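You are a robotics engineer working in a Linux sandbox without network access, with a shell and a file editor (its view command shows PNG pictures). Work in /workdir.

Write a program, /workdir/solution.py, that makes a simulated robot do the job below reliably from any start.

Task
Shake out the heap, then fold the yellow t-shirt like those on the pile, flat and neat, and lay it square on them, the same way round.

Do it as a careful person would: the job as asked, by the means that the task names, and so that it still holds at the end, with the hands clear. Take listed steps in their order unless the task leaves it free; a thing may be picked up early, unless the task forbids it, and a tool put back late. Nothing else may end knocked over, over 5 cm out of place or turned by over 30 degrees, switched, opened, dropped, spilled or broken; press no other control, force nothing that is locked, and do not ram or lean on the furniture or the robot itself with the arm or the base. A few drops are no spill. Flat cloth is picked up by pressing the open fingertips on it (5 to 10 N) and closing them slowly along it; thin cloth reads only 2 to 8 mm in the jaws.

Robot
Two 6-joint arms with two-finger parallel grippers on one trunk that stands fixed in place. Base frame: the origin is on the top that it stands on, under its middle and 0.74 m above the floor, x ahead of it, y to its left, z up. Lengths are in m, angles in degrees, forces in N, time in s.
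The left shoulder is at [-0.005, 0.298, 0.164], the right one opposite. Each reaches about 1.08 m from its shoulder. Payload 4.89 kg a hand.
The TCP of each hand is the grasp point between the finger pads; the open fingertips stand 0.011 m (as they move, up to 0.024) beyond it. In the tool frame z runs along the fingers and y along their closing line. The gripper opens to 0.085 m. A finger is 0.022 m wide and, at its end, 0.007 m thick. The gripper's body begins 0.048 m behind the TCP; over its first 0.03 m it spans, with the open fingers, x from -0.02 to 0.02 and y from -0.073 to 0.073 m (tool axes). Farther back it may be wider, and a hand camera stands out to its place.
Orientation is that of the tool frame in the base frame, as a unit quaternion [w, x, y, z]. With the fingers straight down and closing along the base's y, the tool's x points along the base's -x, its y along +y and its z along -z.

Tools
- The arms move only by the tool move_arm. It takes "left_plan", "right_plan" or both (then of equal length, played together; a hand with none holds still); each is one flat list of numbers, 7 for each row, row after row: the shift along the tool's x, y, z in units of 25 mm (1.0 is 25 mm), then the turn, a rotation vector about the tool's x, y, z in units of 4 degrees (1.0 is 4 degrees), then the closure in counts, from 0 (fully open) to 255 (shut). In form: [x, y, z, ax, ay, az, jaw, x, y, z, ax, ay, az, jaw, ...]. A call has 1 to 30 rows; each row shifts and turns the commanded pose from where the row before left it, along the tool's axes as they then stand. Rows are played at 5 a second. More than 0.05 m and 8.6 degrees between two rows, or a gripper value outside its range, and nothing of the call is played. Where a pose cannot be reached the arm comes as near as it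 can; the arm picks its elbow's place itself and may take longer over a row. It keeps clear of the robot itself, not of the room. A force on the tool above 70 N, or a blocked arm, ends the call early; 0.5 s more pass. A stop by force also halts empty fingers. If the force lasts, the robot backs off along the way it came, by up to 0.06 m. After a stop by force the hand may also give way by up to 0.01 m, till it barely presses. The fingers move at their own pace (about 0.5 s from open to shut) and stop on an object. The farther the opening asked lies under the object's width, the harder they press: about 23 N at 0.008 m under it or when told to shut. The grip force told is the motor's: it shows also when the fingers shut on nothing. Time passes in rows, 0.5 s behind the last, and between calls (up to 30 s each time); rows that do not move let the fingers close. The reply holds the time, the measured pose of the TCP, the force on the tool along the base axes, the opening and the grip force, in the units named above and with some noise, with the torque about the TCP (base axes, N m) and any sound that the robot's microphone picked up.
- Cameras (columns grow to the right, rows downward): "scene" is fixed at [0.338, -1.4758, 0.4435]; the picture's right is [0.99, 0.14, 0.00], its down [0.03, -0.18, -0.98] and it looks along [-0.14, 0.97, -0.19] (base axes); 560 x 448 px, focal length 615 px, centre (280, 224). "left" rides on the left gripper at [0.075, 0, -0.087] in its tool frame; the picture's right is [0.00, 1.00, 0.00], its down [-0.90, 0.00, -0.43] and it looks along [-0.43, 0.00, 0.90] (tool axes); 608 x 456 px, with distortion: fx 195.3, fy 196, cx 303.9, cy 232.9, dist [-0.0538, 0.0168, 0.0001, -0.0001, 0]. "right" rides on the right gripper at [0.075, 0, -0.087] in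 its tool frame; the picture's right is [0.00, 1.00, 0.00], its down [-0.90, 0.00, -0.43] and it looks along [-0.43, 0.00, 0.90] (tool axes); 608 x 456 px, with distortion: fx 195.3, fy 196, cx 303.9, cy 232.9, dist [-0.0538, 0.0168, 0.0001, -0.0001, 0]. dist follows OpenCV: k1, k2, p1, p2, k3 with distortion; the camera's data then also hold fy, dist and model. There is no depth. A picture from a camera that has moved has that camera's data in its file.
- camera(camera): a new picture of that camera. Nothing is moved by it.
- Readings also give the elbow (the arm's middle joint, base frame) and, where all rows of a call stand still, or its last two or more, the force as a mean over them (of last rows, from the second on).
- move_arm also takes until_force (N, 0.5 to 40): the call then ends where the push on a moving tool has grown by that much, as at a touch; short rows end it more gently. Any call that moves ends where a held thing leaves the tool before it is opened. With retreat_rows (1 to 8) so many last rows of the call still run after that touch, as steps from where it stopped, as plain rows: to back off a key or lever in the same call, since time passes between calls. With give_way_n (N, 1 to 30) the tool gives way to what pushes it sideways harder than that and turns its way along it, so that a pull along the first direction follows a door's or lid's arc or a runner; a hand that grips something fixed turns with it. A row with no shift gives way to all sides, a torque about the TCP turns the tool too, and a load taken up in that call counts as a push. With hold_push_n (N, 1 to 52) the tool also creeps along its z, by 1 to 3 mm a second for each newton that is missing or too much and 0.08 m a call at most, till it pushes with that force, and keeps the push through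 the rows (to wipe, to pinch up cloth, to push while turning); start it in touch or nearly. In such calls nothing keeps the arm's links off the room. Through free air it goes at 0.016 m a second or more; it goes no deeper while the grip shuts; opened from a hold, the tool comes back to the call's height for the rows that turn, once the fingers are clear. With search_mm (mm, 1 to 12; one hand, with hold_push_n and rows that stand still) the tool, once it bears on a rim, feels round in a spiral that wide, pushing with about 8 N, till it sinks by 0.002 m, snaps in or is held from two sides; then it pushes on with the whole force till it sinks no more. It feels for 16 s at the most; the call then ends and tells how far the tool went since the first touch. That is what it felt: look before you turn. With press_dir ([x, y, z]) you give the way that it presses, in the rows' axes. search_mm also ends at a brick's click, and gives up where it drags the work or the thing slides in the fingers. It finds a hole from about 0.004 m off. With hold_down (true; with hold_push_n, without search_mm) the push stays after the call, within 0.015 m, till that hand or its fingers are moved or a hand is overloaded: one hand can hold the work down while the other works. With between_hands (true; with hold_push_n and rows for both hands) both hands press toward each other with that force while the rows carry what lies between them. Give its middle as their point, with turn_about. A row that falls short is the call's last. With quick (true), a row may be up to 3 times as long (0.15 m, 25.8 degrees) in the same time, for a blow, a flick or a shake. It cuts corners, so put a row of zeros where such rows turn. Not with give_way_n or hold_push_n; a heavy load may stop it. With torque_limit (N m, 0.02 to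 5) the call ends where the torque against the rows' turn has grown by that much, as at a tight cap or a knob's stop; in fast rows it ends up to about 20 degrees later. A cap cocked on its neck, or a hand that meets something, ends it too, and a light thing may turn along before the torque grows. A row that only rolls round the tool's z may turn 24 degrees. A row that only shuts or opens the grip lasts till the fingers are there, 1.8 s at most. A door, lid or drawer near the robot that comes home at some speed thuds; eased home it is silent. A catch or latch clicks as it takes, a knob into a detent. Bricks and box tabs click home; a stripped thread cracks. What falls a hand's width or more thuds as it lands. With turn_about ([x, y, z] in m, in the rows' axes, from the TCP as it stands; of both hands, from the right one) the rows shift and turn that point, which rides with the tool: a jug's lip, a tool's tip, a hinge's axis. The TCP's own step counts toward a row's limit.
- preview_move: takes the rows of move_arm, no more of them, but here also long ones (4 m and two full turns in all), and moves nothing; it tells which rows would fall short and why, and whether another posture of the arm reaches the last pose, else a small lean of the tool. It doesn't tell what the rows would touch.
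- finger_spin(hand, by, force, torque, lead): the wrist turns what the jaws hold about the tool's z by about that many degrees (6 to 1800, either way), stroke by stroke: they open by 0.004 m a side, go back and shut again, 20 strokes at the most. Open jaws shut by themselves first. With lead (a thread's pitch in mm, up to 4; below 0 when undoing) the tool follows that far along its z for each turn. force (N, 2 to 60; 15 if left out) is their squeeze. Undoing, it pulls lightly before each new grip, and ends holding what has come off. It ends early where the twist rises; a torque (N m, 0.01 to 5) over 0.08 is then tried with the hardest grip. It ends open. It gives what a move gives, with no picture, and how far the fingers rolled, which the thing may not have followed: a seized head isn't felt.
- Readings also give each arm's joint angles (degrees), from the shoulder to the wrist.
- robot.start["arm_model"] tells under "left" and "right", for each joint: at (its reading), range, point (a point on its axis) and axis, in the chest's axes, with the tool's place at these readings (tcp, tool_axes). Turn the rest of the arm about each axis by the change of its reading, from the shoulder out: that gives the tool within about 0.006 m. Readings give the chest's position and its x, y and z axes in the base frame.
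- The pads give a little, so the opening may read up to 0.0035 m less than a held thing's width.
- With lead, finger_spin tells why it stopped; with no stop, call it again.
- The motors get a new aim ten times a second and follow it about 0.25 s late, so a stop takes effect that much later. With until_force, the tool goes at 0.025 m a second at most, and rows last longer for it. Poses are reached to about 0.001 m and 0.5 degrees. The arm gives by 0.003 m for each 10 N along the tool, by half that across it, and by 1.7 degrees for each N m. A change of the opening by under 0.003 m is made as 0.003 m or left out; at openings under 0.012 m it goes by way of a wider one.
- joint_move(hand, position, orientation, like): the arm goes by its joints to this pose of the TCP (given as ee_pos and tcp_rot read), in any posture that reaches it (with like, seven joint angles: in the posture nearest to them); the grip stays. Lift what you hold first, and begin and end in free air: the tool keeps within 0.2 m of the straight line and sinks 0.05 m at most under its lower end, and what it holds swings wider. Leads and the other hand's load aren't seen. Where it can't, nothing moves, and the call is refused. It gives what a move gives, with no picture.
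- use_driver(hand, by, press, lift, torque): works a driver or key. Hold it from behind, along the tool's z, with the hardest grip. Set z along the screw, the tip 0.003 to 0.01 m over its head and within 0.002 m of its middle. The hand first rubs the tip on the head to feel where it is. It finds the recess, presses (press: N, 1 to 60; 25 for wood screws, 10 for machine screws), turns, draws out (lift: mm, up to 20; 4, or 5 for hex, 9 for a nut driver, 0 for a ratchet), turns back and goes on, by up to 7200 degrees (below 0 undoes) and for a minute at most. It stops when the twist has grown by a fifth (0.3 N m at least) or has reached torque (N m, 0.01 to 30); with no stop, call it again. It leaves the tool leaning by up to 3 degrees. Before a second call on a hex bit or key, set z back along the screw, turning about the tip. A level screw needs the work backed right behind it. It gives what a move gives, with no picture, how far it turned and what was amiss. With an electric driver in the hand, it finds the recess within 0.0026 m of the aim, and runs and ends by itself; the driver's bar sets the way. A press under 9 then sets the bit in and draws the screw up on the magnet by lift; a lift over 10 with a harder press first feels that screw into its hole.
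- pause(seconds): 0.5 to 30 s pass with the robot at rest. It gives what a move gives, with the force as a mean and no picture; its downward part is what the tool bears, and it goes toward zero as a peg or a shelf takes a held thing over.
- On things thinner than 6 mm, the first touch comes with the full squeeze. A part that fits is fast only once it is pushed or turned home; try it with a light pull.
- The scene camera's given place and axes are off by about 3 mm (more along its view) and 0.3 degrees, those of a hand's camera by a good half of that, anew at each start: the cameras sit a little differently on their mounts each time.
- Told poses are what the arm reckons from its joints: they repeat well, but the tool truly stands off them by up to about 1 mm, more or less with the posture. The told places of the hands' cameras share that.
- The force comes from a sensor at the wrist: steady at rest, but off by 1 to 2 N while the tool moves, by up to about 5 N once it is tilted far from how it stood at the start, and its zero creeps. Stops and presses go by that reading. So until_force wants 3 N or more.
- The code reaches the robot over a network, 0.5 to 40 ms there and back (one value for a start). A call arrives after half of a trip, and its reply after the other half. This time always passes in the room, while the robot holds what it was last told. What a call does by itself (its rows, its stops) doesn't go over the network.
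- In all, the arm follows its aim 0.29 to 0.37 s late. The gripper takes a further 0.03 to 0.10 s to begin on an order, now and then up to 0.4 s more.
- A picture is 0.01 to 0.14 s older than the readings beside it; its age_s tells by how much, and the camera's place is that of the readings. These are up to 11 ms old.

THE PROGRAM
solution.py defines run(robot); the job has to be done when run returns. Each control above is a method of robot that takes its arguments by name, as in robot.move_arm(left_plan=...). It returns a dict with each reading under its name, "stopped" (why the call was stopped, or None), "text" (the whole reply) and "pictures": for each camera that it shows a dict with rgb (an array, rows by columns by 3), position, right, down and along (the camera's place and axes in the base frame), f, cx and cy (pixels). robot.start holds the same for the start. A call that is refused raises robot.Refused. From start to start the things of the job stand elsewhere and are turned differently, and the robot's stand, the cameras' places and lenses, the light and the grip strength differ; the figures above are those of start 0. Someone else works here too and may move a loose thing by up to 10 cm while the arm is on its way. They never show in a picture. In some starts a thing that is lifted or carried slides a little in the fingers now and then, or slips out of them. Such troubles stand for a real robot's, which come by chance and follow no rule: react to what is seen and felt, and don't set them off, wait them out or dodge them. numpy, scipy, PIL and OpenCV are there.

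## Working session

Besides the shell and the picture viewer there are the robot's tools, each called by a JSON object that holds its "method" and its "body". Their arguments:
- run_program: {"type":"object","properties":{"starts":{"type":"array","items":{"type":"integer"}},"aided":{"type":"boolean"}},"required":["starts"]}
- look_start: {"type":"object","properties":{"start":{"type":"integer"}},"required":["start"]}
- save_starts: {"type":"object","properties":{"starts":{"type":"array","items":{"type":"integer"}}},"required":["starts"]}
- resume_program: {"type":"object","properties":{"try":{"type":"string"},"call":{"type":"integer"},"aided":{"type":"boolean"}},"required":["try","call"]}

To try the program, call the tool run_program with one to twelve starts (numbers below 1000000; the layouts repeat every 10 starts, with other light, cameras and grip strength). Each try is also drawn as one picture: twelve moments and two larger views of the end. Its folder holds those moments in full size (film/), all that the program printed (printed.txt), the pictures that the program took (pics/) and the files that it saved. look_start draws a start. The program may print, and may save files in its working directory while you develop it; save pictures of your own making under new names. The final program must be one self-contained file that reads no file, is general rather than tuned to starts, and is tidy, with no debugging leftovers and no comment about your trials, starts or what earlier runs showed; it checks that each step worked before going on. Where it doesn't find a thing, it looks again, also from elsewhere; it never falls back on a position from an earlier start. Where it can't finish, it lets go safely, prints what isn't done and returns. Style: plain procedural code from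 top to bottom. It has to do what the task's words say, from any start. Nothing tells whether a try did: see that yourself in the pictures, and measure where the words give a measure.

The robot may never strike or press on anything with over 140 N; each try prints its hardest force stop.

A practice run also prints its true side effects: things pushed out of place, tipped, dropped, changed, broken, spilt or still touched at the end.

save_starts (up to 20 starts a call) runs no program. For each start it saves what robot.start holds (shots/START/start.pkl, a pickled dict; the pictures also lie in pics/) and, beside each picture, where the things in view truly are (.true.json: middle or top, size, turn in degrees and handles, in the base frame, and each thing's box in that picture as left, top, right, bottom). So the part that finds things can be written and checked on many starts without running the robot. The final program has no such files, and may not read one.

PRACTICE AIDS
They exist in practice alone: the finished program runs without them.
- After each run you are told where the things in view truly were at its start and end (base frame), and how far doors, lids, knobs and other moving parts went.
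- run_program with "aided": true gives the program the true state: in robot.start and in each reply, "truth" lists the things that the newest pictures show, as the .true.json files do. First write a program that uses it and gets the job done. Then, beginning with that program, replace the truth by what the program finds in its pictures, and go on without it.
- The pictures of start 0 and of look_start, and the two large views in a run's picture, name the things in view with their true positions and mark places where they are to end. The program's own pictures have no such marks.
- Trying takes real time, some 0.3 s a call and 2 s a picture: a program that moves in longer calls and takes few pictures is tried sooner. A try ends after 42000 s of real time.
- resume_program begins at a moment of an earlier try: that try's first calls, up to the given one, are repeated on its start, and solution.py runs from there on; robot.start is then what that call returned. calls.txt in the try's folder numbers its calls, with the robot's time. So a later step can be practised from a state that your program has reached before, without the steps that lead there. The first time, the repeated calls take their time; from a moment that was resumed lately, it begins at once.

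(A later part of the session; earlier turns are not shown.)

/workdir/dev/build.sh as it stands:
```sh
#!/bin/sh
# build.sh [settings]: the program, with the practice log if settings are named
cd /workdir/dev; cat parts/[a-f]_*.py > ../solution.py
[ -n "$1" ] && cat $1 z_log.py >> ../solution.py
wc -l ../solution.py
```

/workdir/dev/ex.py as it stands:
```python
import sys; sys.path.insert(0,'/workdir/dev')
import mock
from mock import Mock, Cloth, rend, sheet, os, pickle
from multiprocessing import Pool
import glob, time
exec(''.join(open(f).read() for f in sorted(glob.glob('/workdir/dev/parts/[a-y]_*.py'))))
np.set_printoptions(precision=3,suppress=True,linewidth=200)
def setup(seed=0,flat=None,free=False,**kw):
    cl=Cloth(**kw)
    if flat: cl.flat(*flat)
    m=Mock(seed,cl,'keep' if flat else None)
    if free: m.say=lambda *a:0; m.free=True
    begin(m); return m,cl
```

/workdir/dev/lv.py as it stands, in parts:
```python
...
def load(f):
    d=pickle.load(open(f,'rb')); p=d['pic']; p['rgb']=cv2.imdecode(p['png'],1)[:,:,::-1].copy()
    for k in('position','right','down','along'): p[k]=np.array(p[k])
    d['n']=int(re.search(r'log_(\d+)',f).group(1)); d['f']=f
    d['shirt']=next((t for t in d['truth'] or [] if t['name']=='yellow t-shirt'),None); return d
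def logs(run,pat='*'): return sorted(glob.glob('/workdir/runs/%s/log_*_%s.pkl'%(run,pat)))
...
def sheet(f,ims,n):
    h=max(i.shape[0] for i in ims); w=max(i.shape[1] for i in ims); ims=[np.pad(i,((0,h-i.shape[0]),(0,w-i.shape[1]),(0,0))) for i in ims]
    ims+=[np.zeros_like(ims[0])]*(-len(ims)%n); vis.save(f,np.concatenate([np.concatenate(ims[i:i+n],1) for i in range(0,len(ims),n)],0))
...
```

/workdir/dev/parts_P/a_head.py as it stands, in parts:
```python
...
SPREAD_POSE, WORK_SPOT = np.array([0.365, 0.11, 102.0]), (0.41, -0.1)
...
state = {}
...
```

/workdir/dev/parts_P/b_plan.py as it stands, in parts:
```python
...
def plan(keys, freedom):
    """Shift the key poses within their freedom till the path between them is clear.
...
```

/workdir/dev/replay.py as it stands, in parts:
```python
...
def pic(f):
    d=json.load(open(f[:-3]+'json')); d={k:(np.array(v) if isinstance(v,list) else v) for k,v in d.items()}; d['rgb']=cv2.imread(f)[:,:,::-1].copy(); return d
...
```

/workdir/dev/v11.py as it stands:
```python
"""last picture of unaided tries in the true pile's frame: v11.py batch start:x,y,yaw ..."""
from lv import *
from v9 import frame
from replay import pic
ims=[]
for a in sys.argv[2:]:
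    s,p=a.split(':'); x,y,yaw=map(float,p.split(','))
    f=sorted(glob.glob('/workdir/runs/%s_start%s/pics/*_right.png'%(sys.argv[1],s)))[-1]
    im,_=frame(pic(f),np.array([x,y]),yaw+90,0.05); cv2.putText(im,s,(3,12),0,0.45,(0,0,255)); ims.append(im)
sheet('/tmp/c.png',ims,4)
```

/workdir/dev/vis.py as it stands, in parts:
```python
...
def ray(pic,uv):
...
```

{"method": "run_program", "body": {"starts": [101,102,103,104,105,106,107,108,109,110,111,112]}}

```text
start 101: the program ran to its end; ended at 192 s after 82 calls; force stops 0; side effects: none; picture: runs/024_start101/film.png
truly, at the start (base frame, m): yellow t-shirt middle [0.166, -0.209, 0.03], its own corners (two of the hem, then the upper outer ends) [[0.203, -0.225, 0.001], [0.151, -0.228, 0.001], [0.053, -0.229, 0.001], [0.206, -0.15, 0.001]], the middle of its top edge [0.147, -0.223, 0.046], 20% lying open
truly, at the end (base frame, m): yellow t-shirt middle [0.098, 0.193, 0.056], its own corners (two of the hem, then the upper outer ends) [[0.192, 0.204, 0.047], [0.187, 0.14, 0.047], [0.14, 0.231, 0.069], [0.101, 0.209, 0.051]], the middle of its top edge [0.208, 0.183, 0.043], 26% lying open; folded yellow t-shirt middle [0.109, 0.188, 0.031], turned -93.0 degrees; folded yellow t-shirt middle [0.108, 0.189, 0.01], turned -95.0 degrees

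start 102: the program ran to its end; ended at 189 s after 82 calls; force stops 0; side effects: none; picture: runs/024_start102/film.png
truly, at the start (base frame, m): yellow t-shirt middle [0.166, -0.209, 0.03], its own corners (two of the hem, then the upper outer ends) [[0.203, -0.225, 0.001], [0.151, -0.228, 0.001], [0.053, -0.229, 0.001], [0.206, -0.15, 0.001]], the middle of its top edge [0.147, -0.223, 0.046], 20% lying open
truly, at the end (base frame, m): yellow t-shirt middle [0.082, 0.188, 0.058], its own corners (two of the hem, then the upper outer ends) [[0.177, 0.198, 0.052], [0.157, 0.136, 0.052], [0.1, 0.188, 0.063], [0.108, 0.218, 0.052]], the middle of its top edge [0.187, 0.185, 0.043], 24% lying open; folded yellow t-shirt middle [0.09, 0.182, 0.031], turned -95.0 degrees; folded yellow t-shirt middle [0.088, 0.181, 0.01], turned -98.0 degrees

start 103: the program ran to its end; ended at 265 s after 120 calls; force stops 0; side effects: none; picture: runs/024_start103/film.png
truly, at the start (base frame, m): yellow t-shirt middle [0.166, -0.209, 0.03], its own corners (two of the hem, then the upper outer ends) [[0.203, -0.225, 0.001], [0.151, -0.228, 0.001], [0.053, -0.229, 0.001], [0.206, -0.15, 0.001]], the middle of its top edge [0.147, -0.223, 0.046], 20% lying open
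truly, at the end (base frame, m): yellow t-shirt middle [0.115, 0.214, 0.057], its own corners (two of the hem, then the upper outer ends) [[0.218, 0.207, 0.049], [0.187, 0.147, 0.051], [0.151, 0.236, 0.067], [0.13, 0.134, 0.057]], the middle of its top edge [0.228, 0.196, 0.043], 25% lying open; folded yellow t-shirt middle [0.128, 0.206, 0.031], turned -107.0 degrees; folded yellow t-shirt middle [0.126, 0.21, 0.01], turned -109.0 degrees

start 104: the program ran to its end; ended at 171 s after 71 calls; force stops 0; side effects: none; picture: runs/024_start104/film.png
truly, at the start (base frame, m): yellow t-shirt middle [0.137, -0.201, 0.03], its own corners (two of the hem, then the upper outer ends) [[0.145, -0.272, 0.002], [0.139, -0.217, 0.001], [0.239, -0.165, 0.001], [0.062, -0.261, 0.001]], the middle of its top edge [0.164, -0.114, 0.004], 20% lying open
truly, at the end (base frame, m): yellow t-shirt middle [0.09, 0.174, 0.056], its own corners (two of the hem, then the upper outer ends) [[0.169, 0.225, 0.045], [0.176, 0.149, 0.05], [0.109, 0.193, 0.054], [0.146, 0.128, 0.052]], the middle of its top edge [0.201, 0.204, 0.043], 26% lying open; folded yellow t-shirt middle [0.099, 0.179, 0.031], turned -77.0 degrees; folded yellow t-shirt middle [0.098, 0.188, 0.01], turned -80.0 degrees

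start 105: the program ran to its end; ended at 342 s after 141 calls; force stops 0; side effects: none; picture: runs/024_start105/film.png
truly, at the start (base frame, m): yellow t-shirt middle [0.166, -0.209, 0.03], its own corners (two of the hem, then the upper outer ends) [[0.203, -0.225, 0.001], [0.151, -0.228, 0.001], [0.053, -0.229, 0.001], [0.206, -0.15, 0.001]], the middle of its top edge [0.147, -0.223, 0.046], 20% lying open
truly, at the end (base frame, m): yellow t-shirt middle [0.121, 0.171, 0.057], its own corners (two of the hem, then the upper outer ends) [[0.214, 0.221, 0.047], [0.212, 0.152, 0.047], [0.179, 0.196, 0.069], [0.19, 0.125, 0.058]], the middle of its top edge [0.232, 0.178, 0.043], 25% lying open; folded yellow t-shirt middle [0.123, 0.176, 0.031], turned -81.0 degrees; folded yellow t-shirt middle [0.122, 0.185, 0.01], turned -83.0 degrees

start 106: the program ran to its end; ended at 284 s after 120 calls; force stops 0; side effects: none; picture: runs/024_start106/film.png
truly, at the start (base frame, m): yellow t-shirt middle [0.137, -0.201, 0.03], its own corners (two of the hem, then the upper outer ends) [[0.145, -0.272, 0.002], [0.139, -0.217, 0.001], [0.239, -0.165, 0.001], [0.062, -0.261, 0.001]], the middle of its top edge [0.164, -0.114, 0.004], 20% lying open
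truly, at the end (base frame, m): yellow t-shirt middle [0.121, 0.205, 0.058], its own corners (two of the hem, then the upper outer ends) [[0.21, 0.216, 0.064], [0.19, 0.146, 0.055], [0.15, 0.247, 0.059], [0.161, 0.233, 0.051]], the middle of its top edge [0.227, 0.187, 0.044], 25% lying open; folded yellow t-shirt middle [0.123, 0.204, 0.031], turned -93.0 degrees; folded yellow t-shirt middle [0.121, 0.205, 0.01], turned -96.0 degrees
A step failed: the shirt slipped out of the right hand

start 107: the program ran to its end; ended at 244 s after 100 calls; force stops 0; side effects: none; picture: runs/024_start107/film.png
truly, at the start (base frame, m): yellow t-shirt middle [0.137, -0.201, 0.03], its own corners (two of the hem, then the upper outer ends) [[0.145, -0.272, 0.002], [0.139, -0.217, 0.001], [0.239, -0.165, 0.001], [0.062, -0.261, 0.001]], the middle of its top edge [0.164, -0.114, 0.004], 20% lying open
truly, at the end (base frame, m): yellow t-shirt middle [0.108, 0.217, 0.056], its own corners (two of the hem, then the upper outer ends) [[0.195, 0.278, 0.052], [0.207, 0.201, 0.06], [0.119, 0.264, 0.057], [0.158, 0.165, 0.055]], the middle of its top edge [0.211, 0.252, 0.047], 26% lying open; folded yellow t-shirt middle [0.119, 0.216, 0.031], turned -76.0 degrees; folded yellow t-shirt middle [0.118, 0.225, 0.01], turned -78.0 degrees

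start 108: the program ran to its end; ended at 264 s after 111 calls; force stops 0; side effects: none; picture: runs/024_start108/film.png
truly, at the start (base frame, m): yellow t-shirt middle [0.137, -0.201, 0.03], its own corners (two of the hem, then the upper outer ends) [[0.145, -0.272, 0.002], [0.139, -0.217, 0.001], [0.239, -0.165, 0.001], [0.062, -0.261, 0.001]], the middle of its top edge [0.164, -0.114, 0.004], 20% lying open
truly, at the end (base frame, m): yellow t-shirt middle [0.148, 0.196, 0.056], its own corners (two of the hem, then the upper outer ends) [[0.273, 0.231, 0.042], [0.212, 0.117, 0.052], [0.201, 0.209, 0.067], [0.181, 0.165, 0.047]], the middle of its top edge [0.246, 0.145, 0.043], 26% lying open; folded yellow t-shirt middle [0.147, 0.191, 0.031], turned -111.0 degrees; folded yellow t-shirt middle [0.146, 0.198, 0.01], turned -114.0 degrees

start 109: the program ran to its end; ended at 526 s after 211 calls; force stops 0; side effects: none; picture: runs/024_start109/film.png
truly, at the start (base frame, m): yellow t-shirt middle [0.137, -0.201, 0.03], its own corners (two of the hem, then the upper outer ends) [[0.145, -0.272, 0.002], [0.139, -0.217, 0.001], [0.239, -0.165, 0.001], [0.062, -0.261, 0.001]], the middle of its top edge [0.164, -0.115, 0.004], 20% lying open
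truly, at the end (base frame, m): yellow t-shirt middle [0.109, 0.195, 0.056], its own corners (two of the hem, then the upper outer ends) [[0.191, 0.258, 0.052], [0.219, 0.182, 0.05], [0.153, 0.183, 0.06], [0.142, 0.203, 0.052]], the middle of its top edge [0.214, 0.227, 0.043], 26% lying open; folded yellow t-shirt middle [0.117, 0.197, 0.031], turned -72.0 degrees; folded yellow t-shirt middle [0.115, 0.204, 0.01], turned -75.0 degrees

start 110: the program ran to its end; ended at 276 s after 119 calls; force stops 0; side effects: none; picture: runs/024_start110/film.png
truly, at the start (base frame, m): yellow t-shirt middle [0.166, -0.209, 0.03], its own corners (two of the hem, then the upper outer ends) [[0.203, -0.225, 0.001], [0.151, -0.228, 0.001], [0.053, -0.229, 0.001], [0.206, -0.15, 0.001]], the middle of its top edge [0.147, -0.223, 0.046], 20% lying open
truly, at the end (base frame, m): yellow t-shirt middle [0.145, 0.184, 0.059], its own corners (two of the hem, then the upper outer ends) [[0.243, 0.194, 0.047], [0.206, 0.144, 0.043], [0.188, 0.151, 0.07], [0.167, 0.224, 0.051]], the middle of its top edge [0.251, 0.155, 0.043], 26% lying open; folded yellow t-shirt middle [0.151, 0.176, 0.031], turned -105.0 degrees; folded yellow t-shirt middle [0.149, 0.179, 0.01], turned -107.0 degrees

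start 111: the program ran to its end; ended at 202 s after 91 calls; force stops 0; side effects: none; picture: runs/024_start111/film.png
truly, at the start (base frame, m): yellow t-shirt middle [0.166, -0.209, 0.03], its own corners (two of the hem, then the upper outer ends) [[0.203, -0.225, 0.001], [0.151, -0.228, 0.001], [0.053, -0.229, 0.001], [0.206, -0.15, 0.001]], the middle of its top edge [0.147, -0.223, 0.046], 20% lying open
truly, at the end (base frame, m): yellow t-shirt middle [0.096, 0.188, 0.057], its own corners (two of the hem, then the upper outer ends) [[0.189, 0.212, 0.065], [0.178, 0.141, 0.058], [0.129, 0.242, 0.055], [0.129, 0.142, 0.064]], the middle of its top edge [0.198, 0.161, 0.045], 25% lying open; folded yellow t-shirt middle [0.109, 0.188, 0.031], turned -93.0 degrees; folded yellow t-shirt middle [0.108, 0.189, 0.01], turned -95.0 degrees

start 112: the program ran to its end; ended at 450 s after 187 calls; force stops 0; side effects: none; picture: runs/024_start112/film.png
truly, at the start (base frame, m): yellow t-shirt middle [0.166, -0.209, 0.03], its own corners (two of the hem, then the upper outer ends) [[0.203, -0.225, 0.001], [0.151, -0.228, 0.001], [0.053, -0.229, 0.001], [0.206, -0.15, 0.001]], the middle of its top edge [0.147, -0.223, 0.046], 20% lying open
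truly, at the end (base frame, m): yellow t-shirt middle [0.081, 0.176, 0.057], its own corners (two of the hem, then the upper outer ends) [[0.178, 0.175, 0.046], [0.159, 0.137, 0.048], [0.142, 0.176, 0.067], [0.112, 0.196, 0.053]], the middle of its top edge [0.193, 0.158, 0.043], 25% lying open; folded yellow t-shirt middle [0.088, 0.182, 0.031], turned -95.0 degrees; folded yellow t-shirt middle [0.086, 0.181, 0.01], turned -98.0 degrees
```

```bash
cd /workdir/dev; python v11.py 024 101:0.109,0.188,-93 102:0.09,0.182,-95 103:0.128,0.206,-107 104:0.099,0.179,-77 105:0.123,0.176,-81 106:0.123,0.204,-93 107:0.119,0.216,-76 108:0.147,0.191,-111 109:0.117,0.197,-72 110:0.151,0.176,-105 111:0.109,0.188,-93 112:0.088,0.182,-95; cat ../runs/024_start*/printed.txt | head -40
```

```text
A step failed: the shirt slipped out of the right hand
```

View /tmp/c.png

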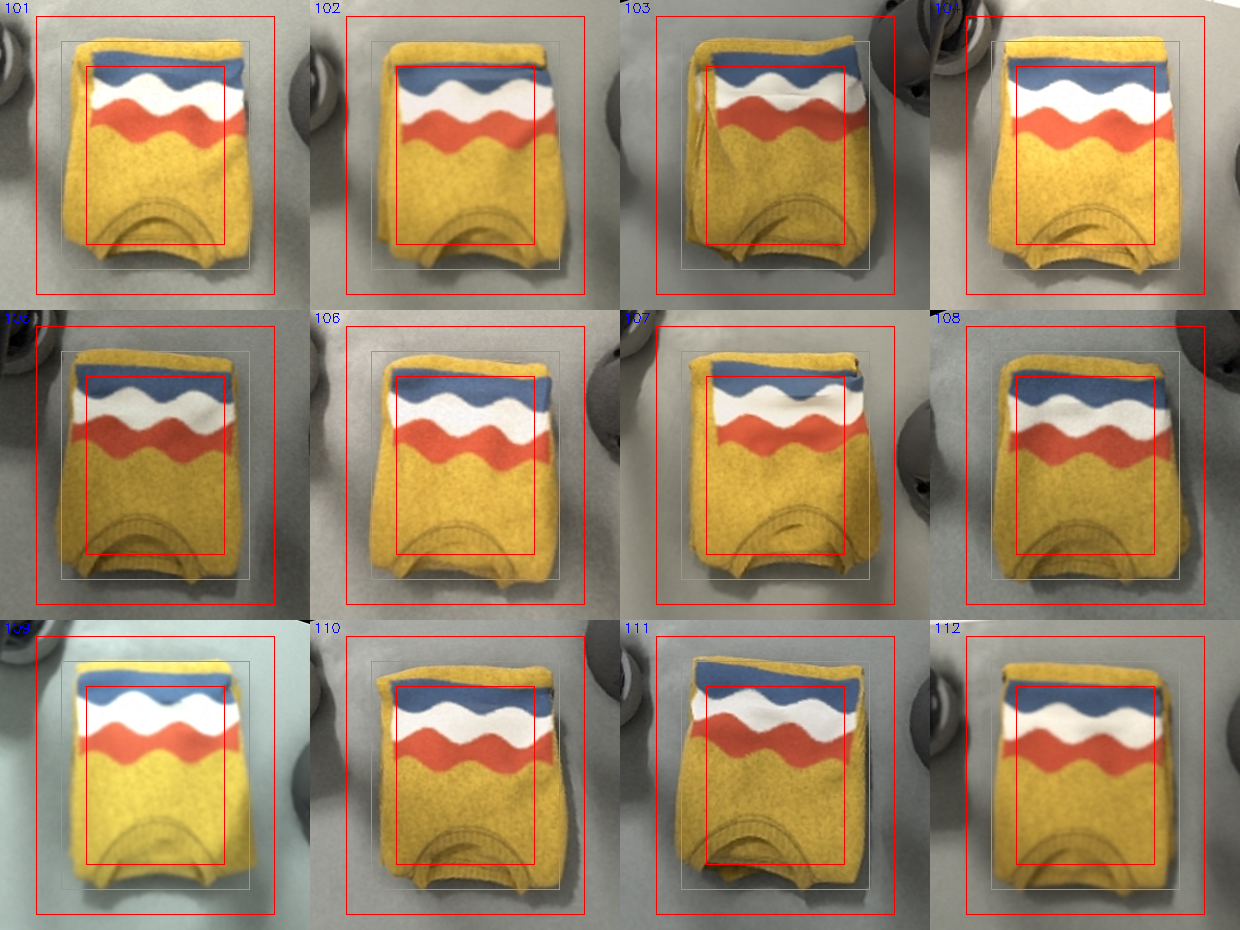

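```bash
cd /workdir/dev; cat > m1.py <<'E'
"""m1.py batch start:x,y,yaw[,neckx,necky] ...: the final outline against the true pile"""
import sys,glob,numpy as np,cv2
from replay import pic
from v9 import frame
from lv import sheet
g={}; exec(open('/workdir/solution.py').read(),g); H=g['heading']; ims=[]
for a in sys.argv[2:]:
    s,p=a.split(':'); x,y,yaw,*neck=map(float,p.split(',')); c=np.array([x,y]); R=np.array([H(yaw+90),H(yaw+180)])
    P=pic(sorted(glob.glob('/workdir/runs/%s_start%s/pics/*_right.png'%(sys.argv[1],s)))[-1])
    pt=min(g['patches'](g['top_view'](P,0.052)),key=lambda q:np.linalg.norm(q['centre']-c))
    q=(pt['points']-c)@R.T; b=g['measure'](pt,yaw+90)
    st=np.linspace(-0.095,0.075,18); lo=np.array([q[np.abs(q[:,0]-t)<0.003,1].min() for t in st]); hi=np.array([q[np.abs(q[:,0]-t)<0.003,1].max() for t in st])
    bump=max(np.max(sg*(e-np.polyval(np.polyfit(st,e,1),st))) for sg,e in((-1,lo),(1,hi)))
    print(s,'size %.0f x %.0f'%(1000*np.ptp(q[:,1]),1000*np.ptp(q[:,0])),'edges back %+.0f front %+.0f right %+.0f left %+.0f'%tuple(1000*np.array([-q[:,0].min()-0.1145,q[:,0].max()-0.1145,-q[:,1].min()-0.0945,q[:,1].max()-0.0945])),
      'turn %+.1f'%(b['heading']-yaw-90),'ragged %.0f bump %.0f'%(1000*b['ragged'],1000*bump), 'neck off %+.0f'%(1000*((np.array(neck)-c)@R[1]-(lo[-4:]+hi[-4:]).mean()/2)) if neck else '')
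E
python m1.py 024 101:0.109,0.188,-93,0.208,0.183 102:0.09,0.182,-95,0.187,0.185 103:0.128,0.206,-107,0.228,0.196 104:0.099,0.179,-77,0.201,0.204 105:0.123,0.176,-81,0.232,0.178 106:0.123,0.204,-93,0.227,0.187 107:0.119,0.216,-76,0.211,0.252 108:0.147,0.191,-111,0.246,0.145 109:0.117,0.197,-72,0.214,0.227 110:0.151,0.176,-105,0.251,0.155 111:0.109,0.188,-93,0.198,0.161 112:0.088,0.182,-95,0.193,0.158 2>&1 | tail -12
```

```text
101 size 187 x 226 edges back +1 front -4 right -3 left +1 turn -0.4 ragged 6 bump 4 neck off -2
102 size 187 x 223 edges back -2 front -3 right -7 left +5 turn +2.7 ragged 6 bump 3 neck off +6
103 size 190 x 226 edges back +3 front -6 right -5 left +6 turn +3.0 ragged 4 bump 5 neck off +15
104 size 191 x 233 edges back +2 front +1 right +1 left +1 turn +0.1 ragged 7 bump 3 neck off +1
105 size 184 x 231 edges back +1 front +2 right +4 left -9 turn -2.5 ragged 6 bump 5 neck off -9
106 size 188 x 227 edges back -6 front +5 right +0 left -2 turn -1.4 ragged 6 bump 2 neck off -10
107 size 190 x 221 edges back -3 front -5 right -9 left +10 turn +4.1 ragged 6 bump 2 neck off +3
108 size 197 x 225 edges back -5 front +1 right -2 left +10 turn +3.6 ragged 9 bump 3 neck off -12
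109 size 185 x 224 edges back -1 front -5 right -10 left +5 turn +1.9 ragged 6 bump 6 neck off -8
110 size 189 x 225 edges back -6 front +2 right -7 left +7 turn +3.4 ragged 4 bump 4 neck off -3
111 size 190 x 229 edges back +2 front -3 right +5 left -4 turn -3.3 ragged 3 bump 4 neck off -17
112 size 180 x 229 edges back -3 front +3 right -3 left -6 turn -2.3 ragged 3 bump 7 neck off -13
```

View /workdir/runs/024_start108/film.png

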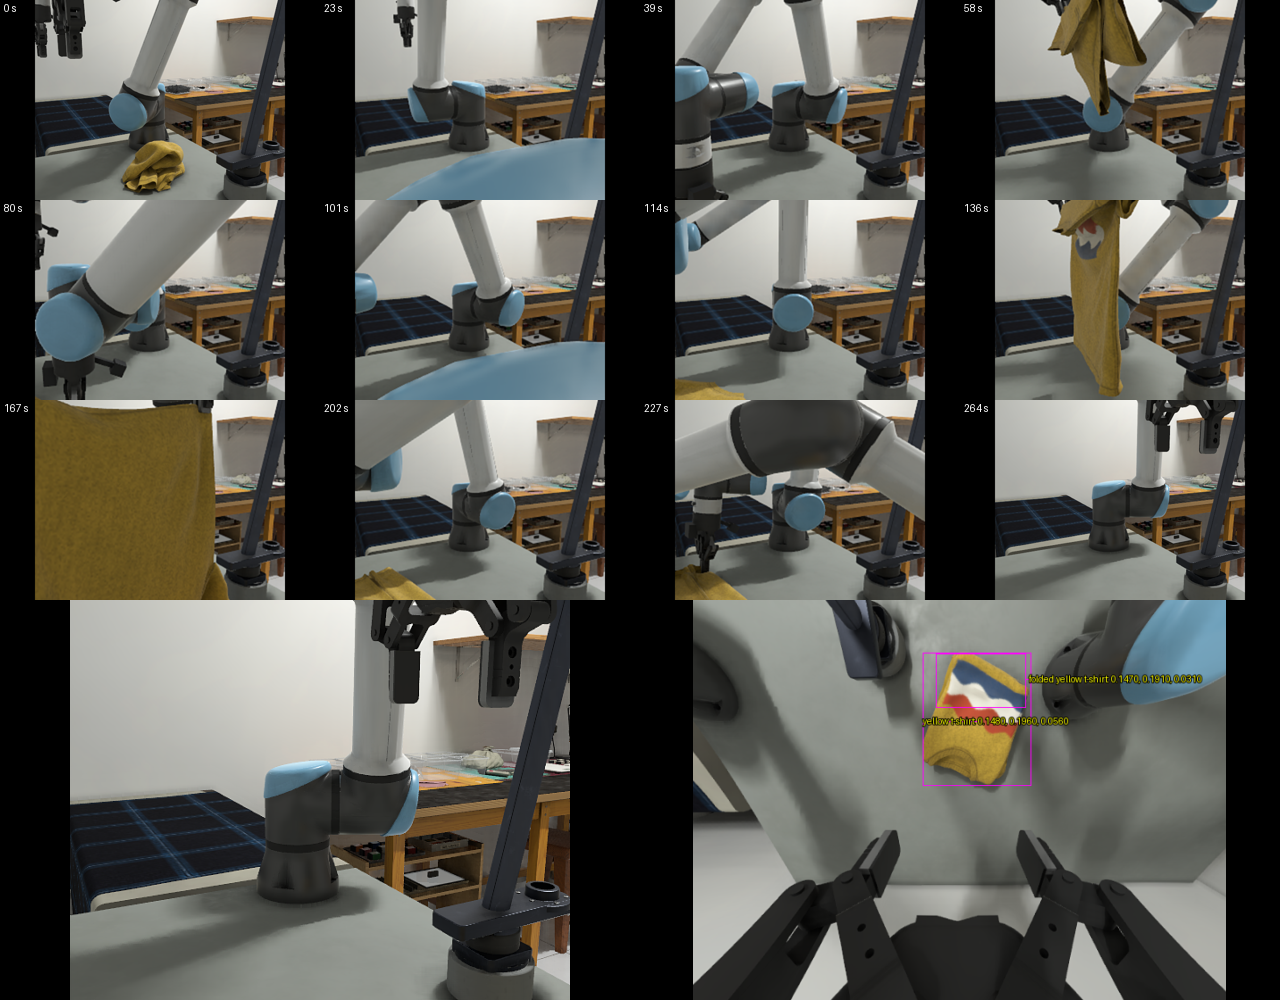

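```bash
cd /workdir/dev; python - <<'E'
from lv import *
from ex import project
ims=[]
for s in (201,205,209,213):
    for pat in ('end_scene','end_left'):
        d=load(logs('023_start%d'%s,pat)[-1]); p=d['pic']
        c=np.array([*d['pile']['centre'],0.04]); ray=c-p['position']; 
        u=ray@p['right']/(ray@p['along'])*p['f']+p['cx']; v=ray@p['down']/(ray@p['along'])*p['f']+p['cy']
        print(s,pat,np.round(p['position'],2),round(u),round(v),p['rgb'].shape)
        if pat=='end_scene':
            u,v=int(u),int(v); im=p['rgb'][max(0,v-35):v+35,max(0,u-70):u+70]; ims.append(cv2.resize(im,None,fx=4.3,fy=4.3,interpolation=cv2.INTER_CUBIC))
sheet('/tmp/a.png',ims,2)
E
ls ../runs/024_start108/film
```

```text
201 end_scene [ 0.18 -1.11  0.4 ] 115 260 (448, 560, 3)
201 end_left [-0.05  0.27  0.41] 390 190 (456, 608, 3)
205 end_scene [-1.26 -0.07  0.52] 73 307 (448, 560, 3)
205 end_left [-0.05  0.27  0.41] 394 196 (456, 608, 3)
209 end_scene [ 0.44 -1.08  0.34] 335 275 (448, 560, 3)
209 end_left [-0.05  0.27  0.41] 394 187 (456, 608, 3)
213 end_scene [ 0.4  -0.77  0.62] 363 164 (448, 560, 3)
213 end_left [-0.05  0.28  0.41] 404 181 (456, 608, 3)
00_0s.png
01_23s.png
02_39s.png
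03_58s.png
04_80s.png
05_101s.png
06_114s.png
07_136s.png
08_167s.png
09_202s.png
10_227s.png
11_264s.png
```

View /tmp/a.png

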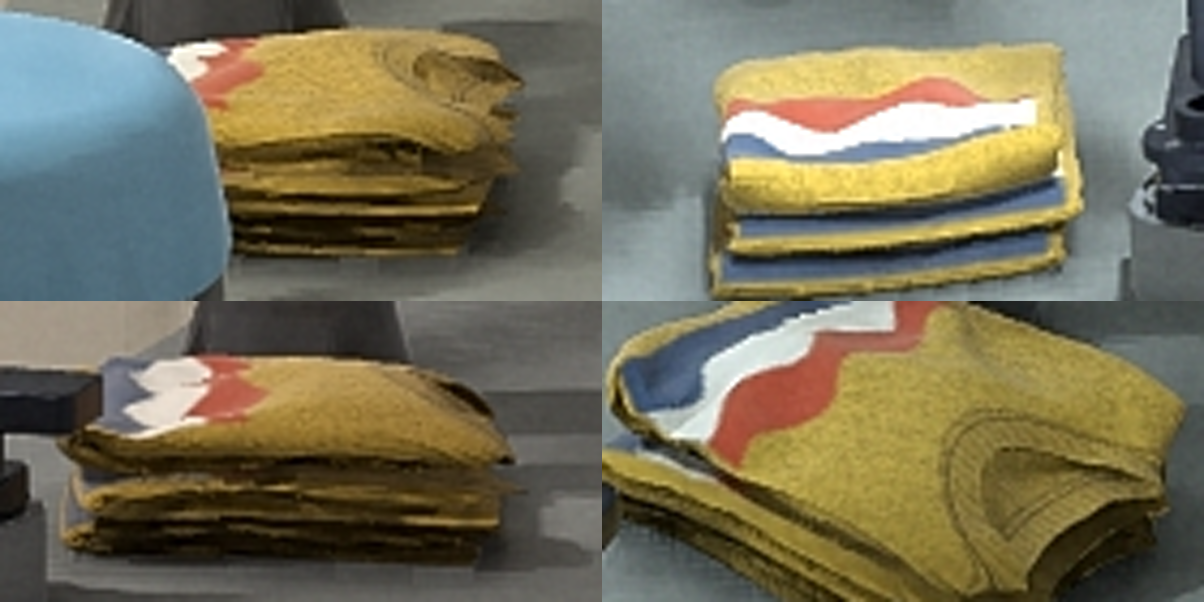

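```bash
cd /workdir; cp solution.py dev/solution_P.py; cut -c1-110 runs/024_start104/calls.txt | sed -n 45,75p
```

```text
45 108.3 s move_arm
46 114.7 s move_arm
47 120.0 s move_arm
48 122.1 s move_arm
49 124.5 s move_arm
50 124.5 s camera
51 128.4 s move_arm
52 128.4 s camera
53 129.9 s move_arm
54 135.9 s move_arm
55 140.6 s move_arm
56 142.6 s move_arm
57 145.8 s move_arm
58 145.8 s camera
59 147.8 s move_arm
60 147.8 s camera
61 151.8 s move_arm
62 151.8 s camera
63 153.1 s move_arm
64 155.2 s move_arm
65 157.4 s move_arm
66 162.3 s move_arm
67 162.3 s camera
68 166.4 s move_arm
69 168.6 s move_arm
70 170.6 s move_arm
71 170.6 s camera
```

```bash
cd /workdir/dev; cat > z_x.py <<'E'


# ================================================================ practice settings (not part of the program)
SPREAD_HOURS, FOLD_HOURS = -1, 4.6
def variant(number): return {}
first_begin = begin
def begin(robot): first_begin(robot); state.update(lays=[0] * 5, spread=SPREAD_POSE.copy())
first_way = way_onto_pile
def way_onto_pile(hanging):
    way = first_way(hanging)
    if state['corrections'] == 0: way[:, :2] += (0.015, -0.028)
    return way
E
./build.sh z_x.py
```

```text
1291 ../solution.py
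```

{"method": "resume_program", "body": {"try": "024_start104", "call": 56, "aided": true}}

```text
start 104: the program ran to its end; ended at 180 s after 29 calls; force stops 0; side effects: none; picture: runs/025_start104/film.png
truly, at the start (base frame, m): yellow t-shirt middle [0.137, -0.201, 0.03], its own corners (two of the hem, then the upper outer ends) [[0.145, -0.272, 0.002], [0.139, -0.217, 0.001], [0.239, -0.165, 0.001], [0.062, -0.261, 0.001]], the middle of its top edge [0.164, -0.114, 0.004], 20% lying open
truly, at the end (base frame, m): yellow t-shirt middle [0.102, 0.141, 0.054], its own corners (two of the hem, then the upper outer ends) [[0.185, 0.194, 0.046], [0.197, 0.118, 0.049], [0.122, 0.16, 0.062], [0.164, 0.098, 0.052]], the middle of its top edge [0.213, 0.17, 0.043], 26% lying open; folded yellow t-shirt middle [0.099, 0.179, 0.031], turned -77.0 degrees; folded yellow t-shirt middle [0.098, 0.188, 0.01], turned -80.0 degrees
{}
A step failed: the hands cannot get there
A step failed: the hands cannot get there
Not done: the folded shirt does not lie square on the pile
```

```bash
cd /workdir/dev; ./build.sh; cmp ../solution.py solution_P.py && echo same; cut -c1-420 ../runs/025_start104/trace.txt | grep -v truth | tail -30; ls ../runs/025_start104 | head -40
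```

```text
1214 ../solution.py
same
 146.1  1252 #2      pile {'heading': 13.917, 'back': [-0.002, 0.152], 'length': 0.215, 'width': 0.178, 'centre': [0.102, 0.178], 'ragged': 0.003, 'fill': 0.952}
 148.4  1256 #4      packet {'heading': 104.036, 'back': [0.409, -0.123], 'length': 0.216, 'width': 0.169, 'centre': [0.383, -0.018], 'ragged': 0.002, 'fill': 0.952}
 150.4  1260 #6      pile {'heading': 14.036, 'back': [-0.002, 0.153], 'length': 0.215, 'width': 0.178, 'centre': [0.103, 0.179], 'ragged': 0.003, 'fill': 0.954}
 150.4  1260 #6   >> stack
 156.1  1275 #9       take/pinch 3 | l [0.4745, -0.0962, 0.0544] F [0.0, -0.5, -0.5] 0.0552 | r [0.3397, -0.1304, 0.0544] F [-0.5, -0.2, 0.5] 0.0555
 158.2  1302 #10      take/pinch 1 | l [0.4739, -0.0963, 0.0278] F [-0.4, -0.2, 3.0] 0.0555 | r [0.3408, -0.1299, 0.0278] F [-0.5, -0.4, 3.6] 0.0555 stopped in row 1 (left hand): the force on the tool changed by as much as was asked; the commanded pose now lies on the row's line, as far along as the tool got
 160.4  1343 #11      take/pinch 6 | l [0.4742, -0.0968, 0.0313] F [-0.9, -0.2, 6.4] 0.0064 | r [0.3406, -0.1297, 0.032] F [0.0, 0.9, 6.9] 0.0072
 165.2  1422 #12      stack 21 | l [0.234, 0.2528, 0.2855] F [0.4, -0.3, 1.8] 0.0064 | r [0.2734, 0.1186, 0.285] F [-0.3, 0.4, -0.1] 0.0064
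 165.2  1427 #15     pile now {'heading': 14.036, 'back': [-0.002, 0.153], 'length': 0.215, 'width': 0.178, 'centre': [0.103, 0.179], 'ragged': 0.003, 'fill': 0.954}
 169.4  1511 #16      stack 17 | l [0.0138, 0.1945, 0.0838] F [1.1, -0.8, 2.5] 0.0060 | r [0.0588, 0.0656, 0.0832] F [-0.5, 0.7, 1.8] 0.0064
 171.5  1550 #19      stack/let_go 6 | l [0.0081, 0.1934, 0.173] F [0.1, -0.4, 0.5] 0.0220 | r [0.0737, 0.0712, 0.1702] F [-1.1, 0.2, 0.1] 0.0224
 173.6  1558 #23     on pile ({'heading': 11.152, 'back': [0.007, 0.123], 'length': 0.215, 'width': 0.178, 'centre': [0.113, 0.144], 'ragged': 0.003, 'fill': 0.954}, 'together', {'heading': 13.267, 'back': [-0.006, 0.137], 'length': 0.226, 'width': 0.206, 'centre': [0.104, 0.163], 'ragged': 0.002, 'fill': 0.94}, np.False_)
 173.6  1558 #23  >> stack
 173.6  1559 #23  take TROUBLE the hands cannot get there
 173.6  1559 #23  stack TROUBLE the hands cannot get there
 176.4  1564 #25     on pile ({'heading': 11.15, 'back': [0.007, 0.123], 'length': 0.215, 'width': 0.178, 'centre': [0.113, 0.144], 'ragged': 0.003, 'fill': 0.954}, 'together', {'heading': 12.995, 'back': [-0.006, 0.138], 'length': 0.226, 'width': 0.206, 'centre': [0.104, 0.163], 'ragged': 0.002, 'fill': 0.942}, np.False_)
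 176.4  1564 #25  >> stack
 176.4  1565 #25  take TROUBLE the hands cannot get there
 176.4  1565 #25  stack TROUBLE the hands cannot get there
 179.5  1571 #27     on pile ({'heading': 11.327, 'back': [0.007, 0.123], 'length': 0.215, 'width': 0.178, 'centre': [0.113, 0.144], 'ragged': 0.003, 'fill': 0.954}, 'together', {'heading': 13.422, 'back': [-0.006, 0.137], 'length': 0.226, 'width': 0.205, 'centre': [0.104, 0.163], 'ragged': 0.002, 'fill': 0.944}, np.False_)
 179.5  1573 #29  end
calls.txt
film
film.png
log_002_look_left.pkl
log_004_look_left.pkl
log_006_look_left.pkl
log_008_still_there_left.pkl
log_013_x-stack_left.pkl
log_014_x-stack_right.pkl
log_015_pile_has_moved_right.pkl
log_017_x-stack_left.pkl
log_018_x-stack_right.pkl
log_020_x-let_go_left.pkl
log_021_x-let_go_right.pkl
log_023_packet_on_pile_right.pkl
log_025_packet_on_pile_right.pkl
log_027_packet_on_pile_right.pkl
log_028_end_scene.pkl
log_029_end_left.pkl
pics
printed.txt
solution.py
trace.txt
```

```bash
cd /workdir/dev; cat t42.py | head -40; cat > t50.py <<'E'
"""planning of the correction on all layouts, for shifted packets"""
import os; os.environ['OPENBLAS_NUM_THREADS']='1'
import sys,glob,numpy as np
from multiprocessing import Pool
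np.set_printoptions(precision=3,suppress=True,linewidth=220)
PILES=[(0.151,0.176,-105),(0.109,0.188,-93),(0.09,0.182,-95),(0.128,0.206,-107),(0.099,0.179,-77),(0.123,0.176,-81),(0.123,0.204,-93),(0.119,0.216,-76),(0.147,0.191,-111),(0.117,0.197,-72)]
N=['far','near','radius','sing','spin','roll','mast','self','wall','table']; NAMES=['l-'+n for n in N]+['r-'+n for n in N]+['arms%d'%i for i in range(12)]
class Done(Exception): pass
def one(job):
    (x,y,yaw),(a,b,t)=job
    g={}; exec(''.join(open(f).read() for f in sorted(glob.glob('parts/[a-f]_*.py'))),g); st=g['state']; H=g['heading']
    def box(c,h): return dict(centre=c,heading=h,length=0.214,width=0.178,back=c-0.107*H(h))
    pile=box(np.array([x+0.003,y]),yaw+91); pk=box(pile['centre']+a*H(yaw+90)+b*H(yaw+180),yaw+91+t)
    st.update(pile=pile,holding=[False,False],poses=np.zeros((2,7)))
    res=[]; plan=g['plan']
    def p2(k,f): r=plan(k,f); res.append(r); return r
    g['plan']=p2
    def take(sh,o,f,thick=False):
        try: g['choose'](o,f)
        except g['Trouble']: pass
        raise Done
    g['take']=take
    try: g['stack'](dict(red=np.zeros((900,2))),pk,0.042)
    except Done: pass
    k,room,cost=min(res,key=lambda r:r[2]); c=g['clearances'](k); i=c.min(1).argmin()
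    return '%s%.3f %s@%d l%.0f r%.0f'%('!' if room<0.02 else ' ',room,NAMES[c[i].argmin()],i,np.abs(k[0,:,4]).max(),np.abs(k[0,:,5]).max())
OFF=[(0.015,-0.03,0),(0,0.03,0),(-0.03,0,0),(0.03,0,0),(0,0,12),(0,0,-12)]
if __name__=='__main__':
    R=Pool(4).map(one,[(p,o) for p in PILES for o in OFF],1)
    for i in range(len(PILES)): print(i,' | '.join('%-25s'%r for r in R[i*len(OFF):(i+1)*len(OFF)]))
E
nproc; time timeout 560 python t50.py
```

```text
"""half fold and stack planned on the strips of batch E/F"""
import os; os.environ['OPENBLAS_NUM_THREADS']='1'
import sys,glob,numpy as np
from replay import Ideal,pic,Done
from multiprocessing import Pool
def one(run):
    g={}; exec(''.join(open(x).read() for x in sorted(glob.glob('parts/[a-f]_*.py'))),g); st=g['state']
    m=Ideal(run,999); g['begin'](m); g['draw_pattern'](); g['find_pile']()
    P=[pic(f) for f in sorted(glob.glob('/workdir/runs/%s/pics/*.png'%run)) if '/000_' not in f]
    L=[p for p in P if p['position'][2]>0.47 and p['position'][0]>0.3]
    st['spread']=g['SPREAD_POSE']; g['photo']=lambda h:None; g['still_there']=lambda *a:True; g['pile_has_moved']=lambda:None
    shirt=g['shirt_in'](L[-2]); strip=g['neat_strip'](shirt)
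    if not strip: return run,'no strip'
    out=[]; choose=g['choose']
    def c2(o,f,**k):
        r=choose(o,f,**k); keys=r[1]; i=[x is r[0] for x in o].index(True)
        if len(f)>1: out.append('opt %d room %.3f lean %.0f roll %.0f yaw0 %s'%(i,g['clearances'](keys).min(),np.abs(keys[...,4]).max(),np.abs(keys[...,5]).max(),keys[0,:,3].round()))
        return r
    g['choose']=c2
    try:
        g['look'](g['WORK_SPOT']); g['fold_in_half'](shirt,strip); g['look'](st['spot'])
        up=g['heading'](strip['heading']); packet=dict(strip,back=strip['back']+0.2*up,length=0.222)
        g['stack'](shirt,packet,0.0)
    except g['Trouble'] as e: out.append('TROUBLE %s'%e)
    return run,st['pile']['centre'].round(3),round(st['pile']['heading']),round(strip['length'],3),round(strip['width'],3),out
if __name__=='__main__':
    runs=[r for r in sorted(os.listdir('/workdir/runs')) if r[:3] in('017','018') and r not in('017_start84','018_start98')]
    with Pool(4) as p:
        for r in p.imap(one,runs): print(*r)
2
0  0.032 r-mast@0 l8 r20    |  0.029 l-self@0 l10 r30   |  0.030 r-mast@0 l18 r26   |  0.033 arms9@0 l4 r22     |  0.034 arms9@0 l2 r23     |  0.022 r-mast@0 l11 r24  
1  0.032 r-mast@0 l8 r20    |  0.032 arms7@0 l13 r28    |  0.030 r-mast@0 l14 r17   |  0.033 r-mast@0 l6 r25    |  0.034 arms9@0 l3 r23     |  0.030 arms7@0 l18 r28   
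2  0.029 r-mast@0 l15 r19   |  0.032 arms7@0 l13 r29    |  0.025 r-mast@0 l18 r19   |  0.031 r-mast@0 l11 r22   |  0.031 r-mast@0 l9 r20    |  0.031 r-spin@0 l20 r25  
3  0.027 r-mast@0 l19 r22   | !0.012 l-self@0 l17 r40   | !0.010 r-mast@0 l17 r32   |  0.029 r-mast@0 l12 r28   |  0.032 l-self@0 l12 r26   | !0.018 r-mast@0 l24 r32  
4  0.022 r-mast@0 l4 r15    |  0.034 arms9@0 l4 r24     |  0.029 r-mast@0 l10 r10   |  0.034 arms9@0 l3 r18     |  0.025 r-mast@0 l3 r14    |  0.030 r-mast@0 l12 r20  
5  0.028 r-mast@0 l3 r16    |  0.034 l-self@0 l3 r27    |  0.031 r-mast@0 l6 r16    |  0.034 arms9@0 l1 r19     |  0.032 r-mast@0 l5 r14    |  0.031 r-mast@0 l8 r21   
6  0.033 r-mast@0 l5 r20    |  0.029 r-mast@0 l12 r41   |  0.033 r-mast@0 l13 r26   |  0.033 l-self@0 l3 r29    |  0.034 l-self@0 l2 r26    |  0.022 l-self@0 l14 r24  
7  0.034 arms9@0 l3 r22     |  0.033 l-self@0 l9 r48    |  0.034 arms9@0 l5 r24     |  0.034 l-self@0 l4 r31    |  0.034 l-self@0 l4 r23    |  0.033 l-self@0 l8 r28   
8  0.028 r-mast@0 l16 r19   |  0.025 r-mast@0 l14 r39   | !0.013 r-mast@0 l15 r28   |  0.030 r-mast@0 l5 r23    |  0.032 r-mast@0 l10 r26   |  0.021 r-mast@0 l21 r30  
9  0.031 r-mast@0 l4 r13    |  0.034 l-self@0 l6 r27    |  0.031 r-mast@0 l4 r14    |  0.034 arms9@0 l2 r25     |  0.034 l-self@0 l4 r10    |  0.034 arms9@0 l4 r25    
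real	0m43.505s
user	1m23.214s
sys	0m0.802s
```

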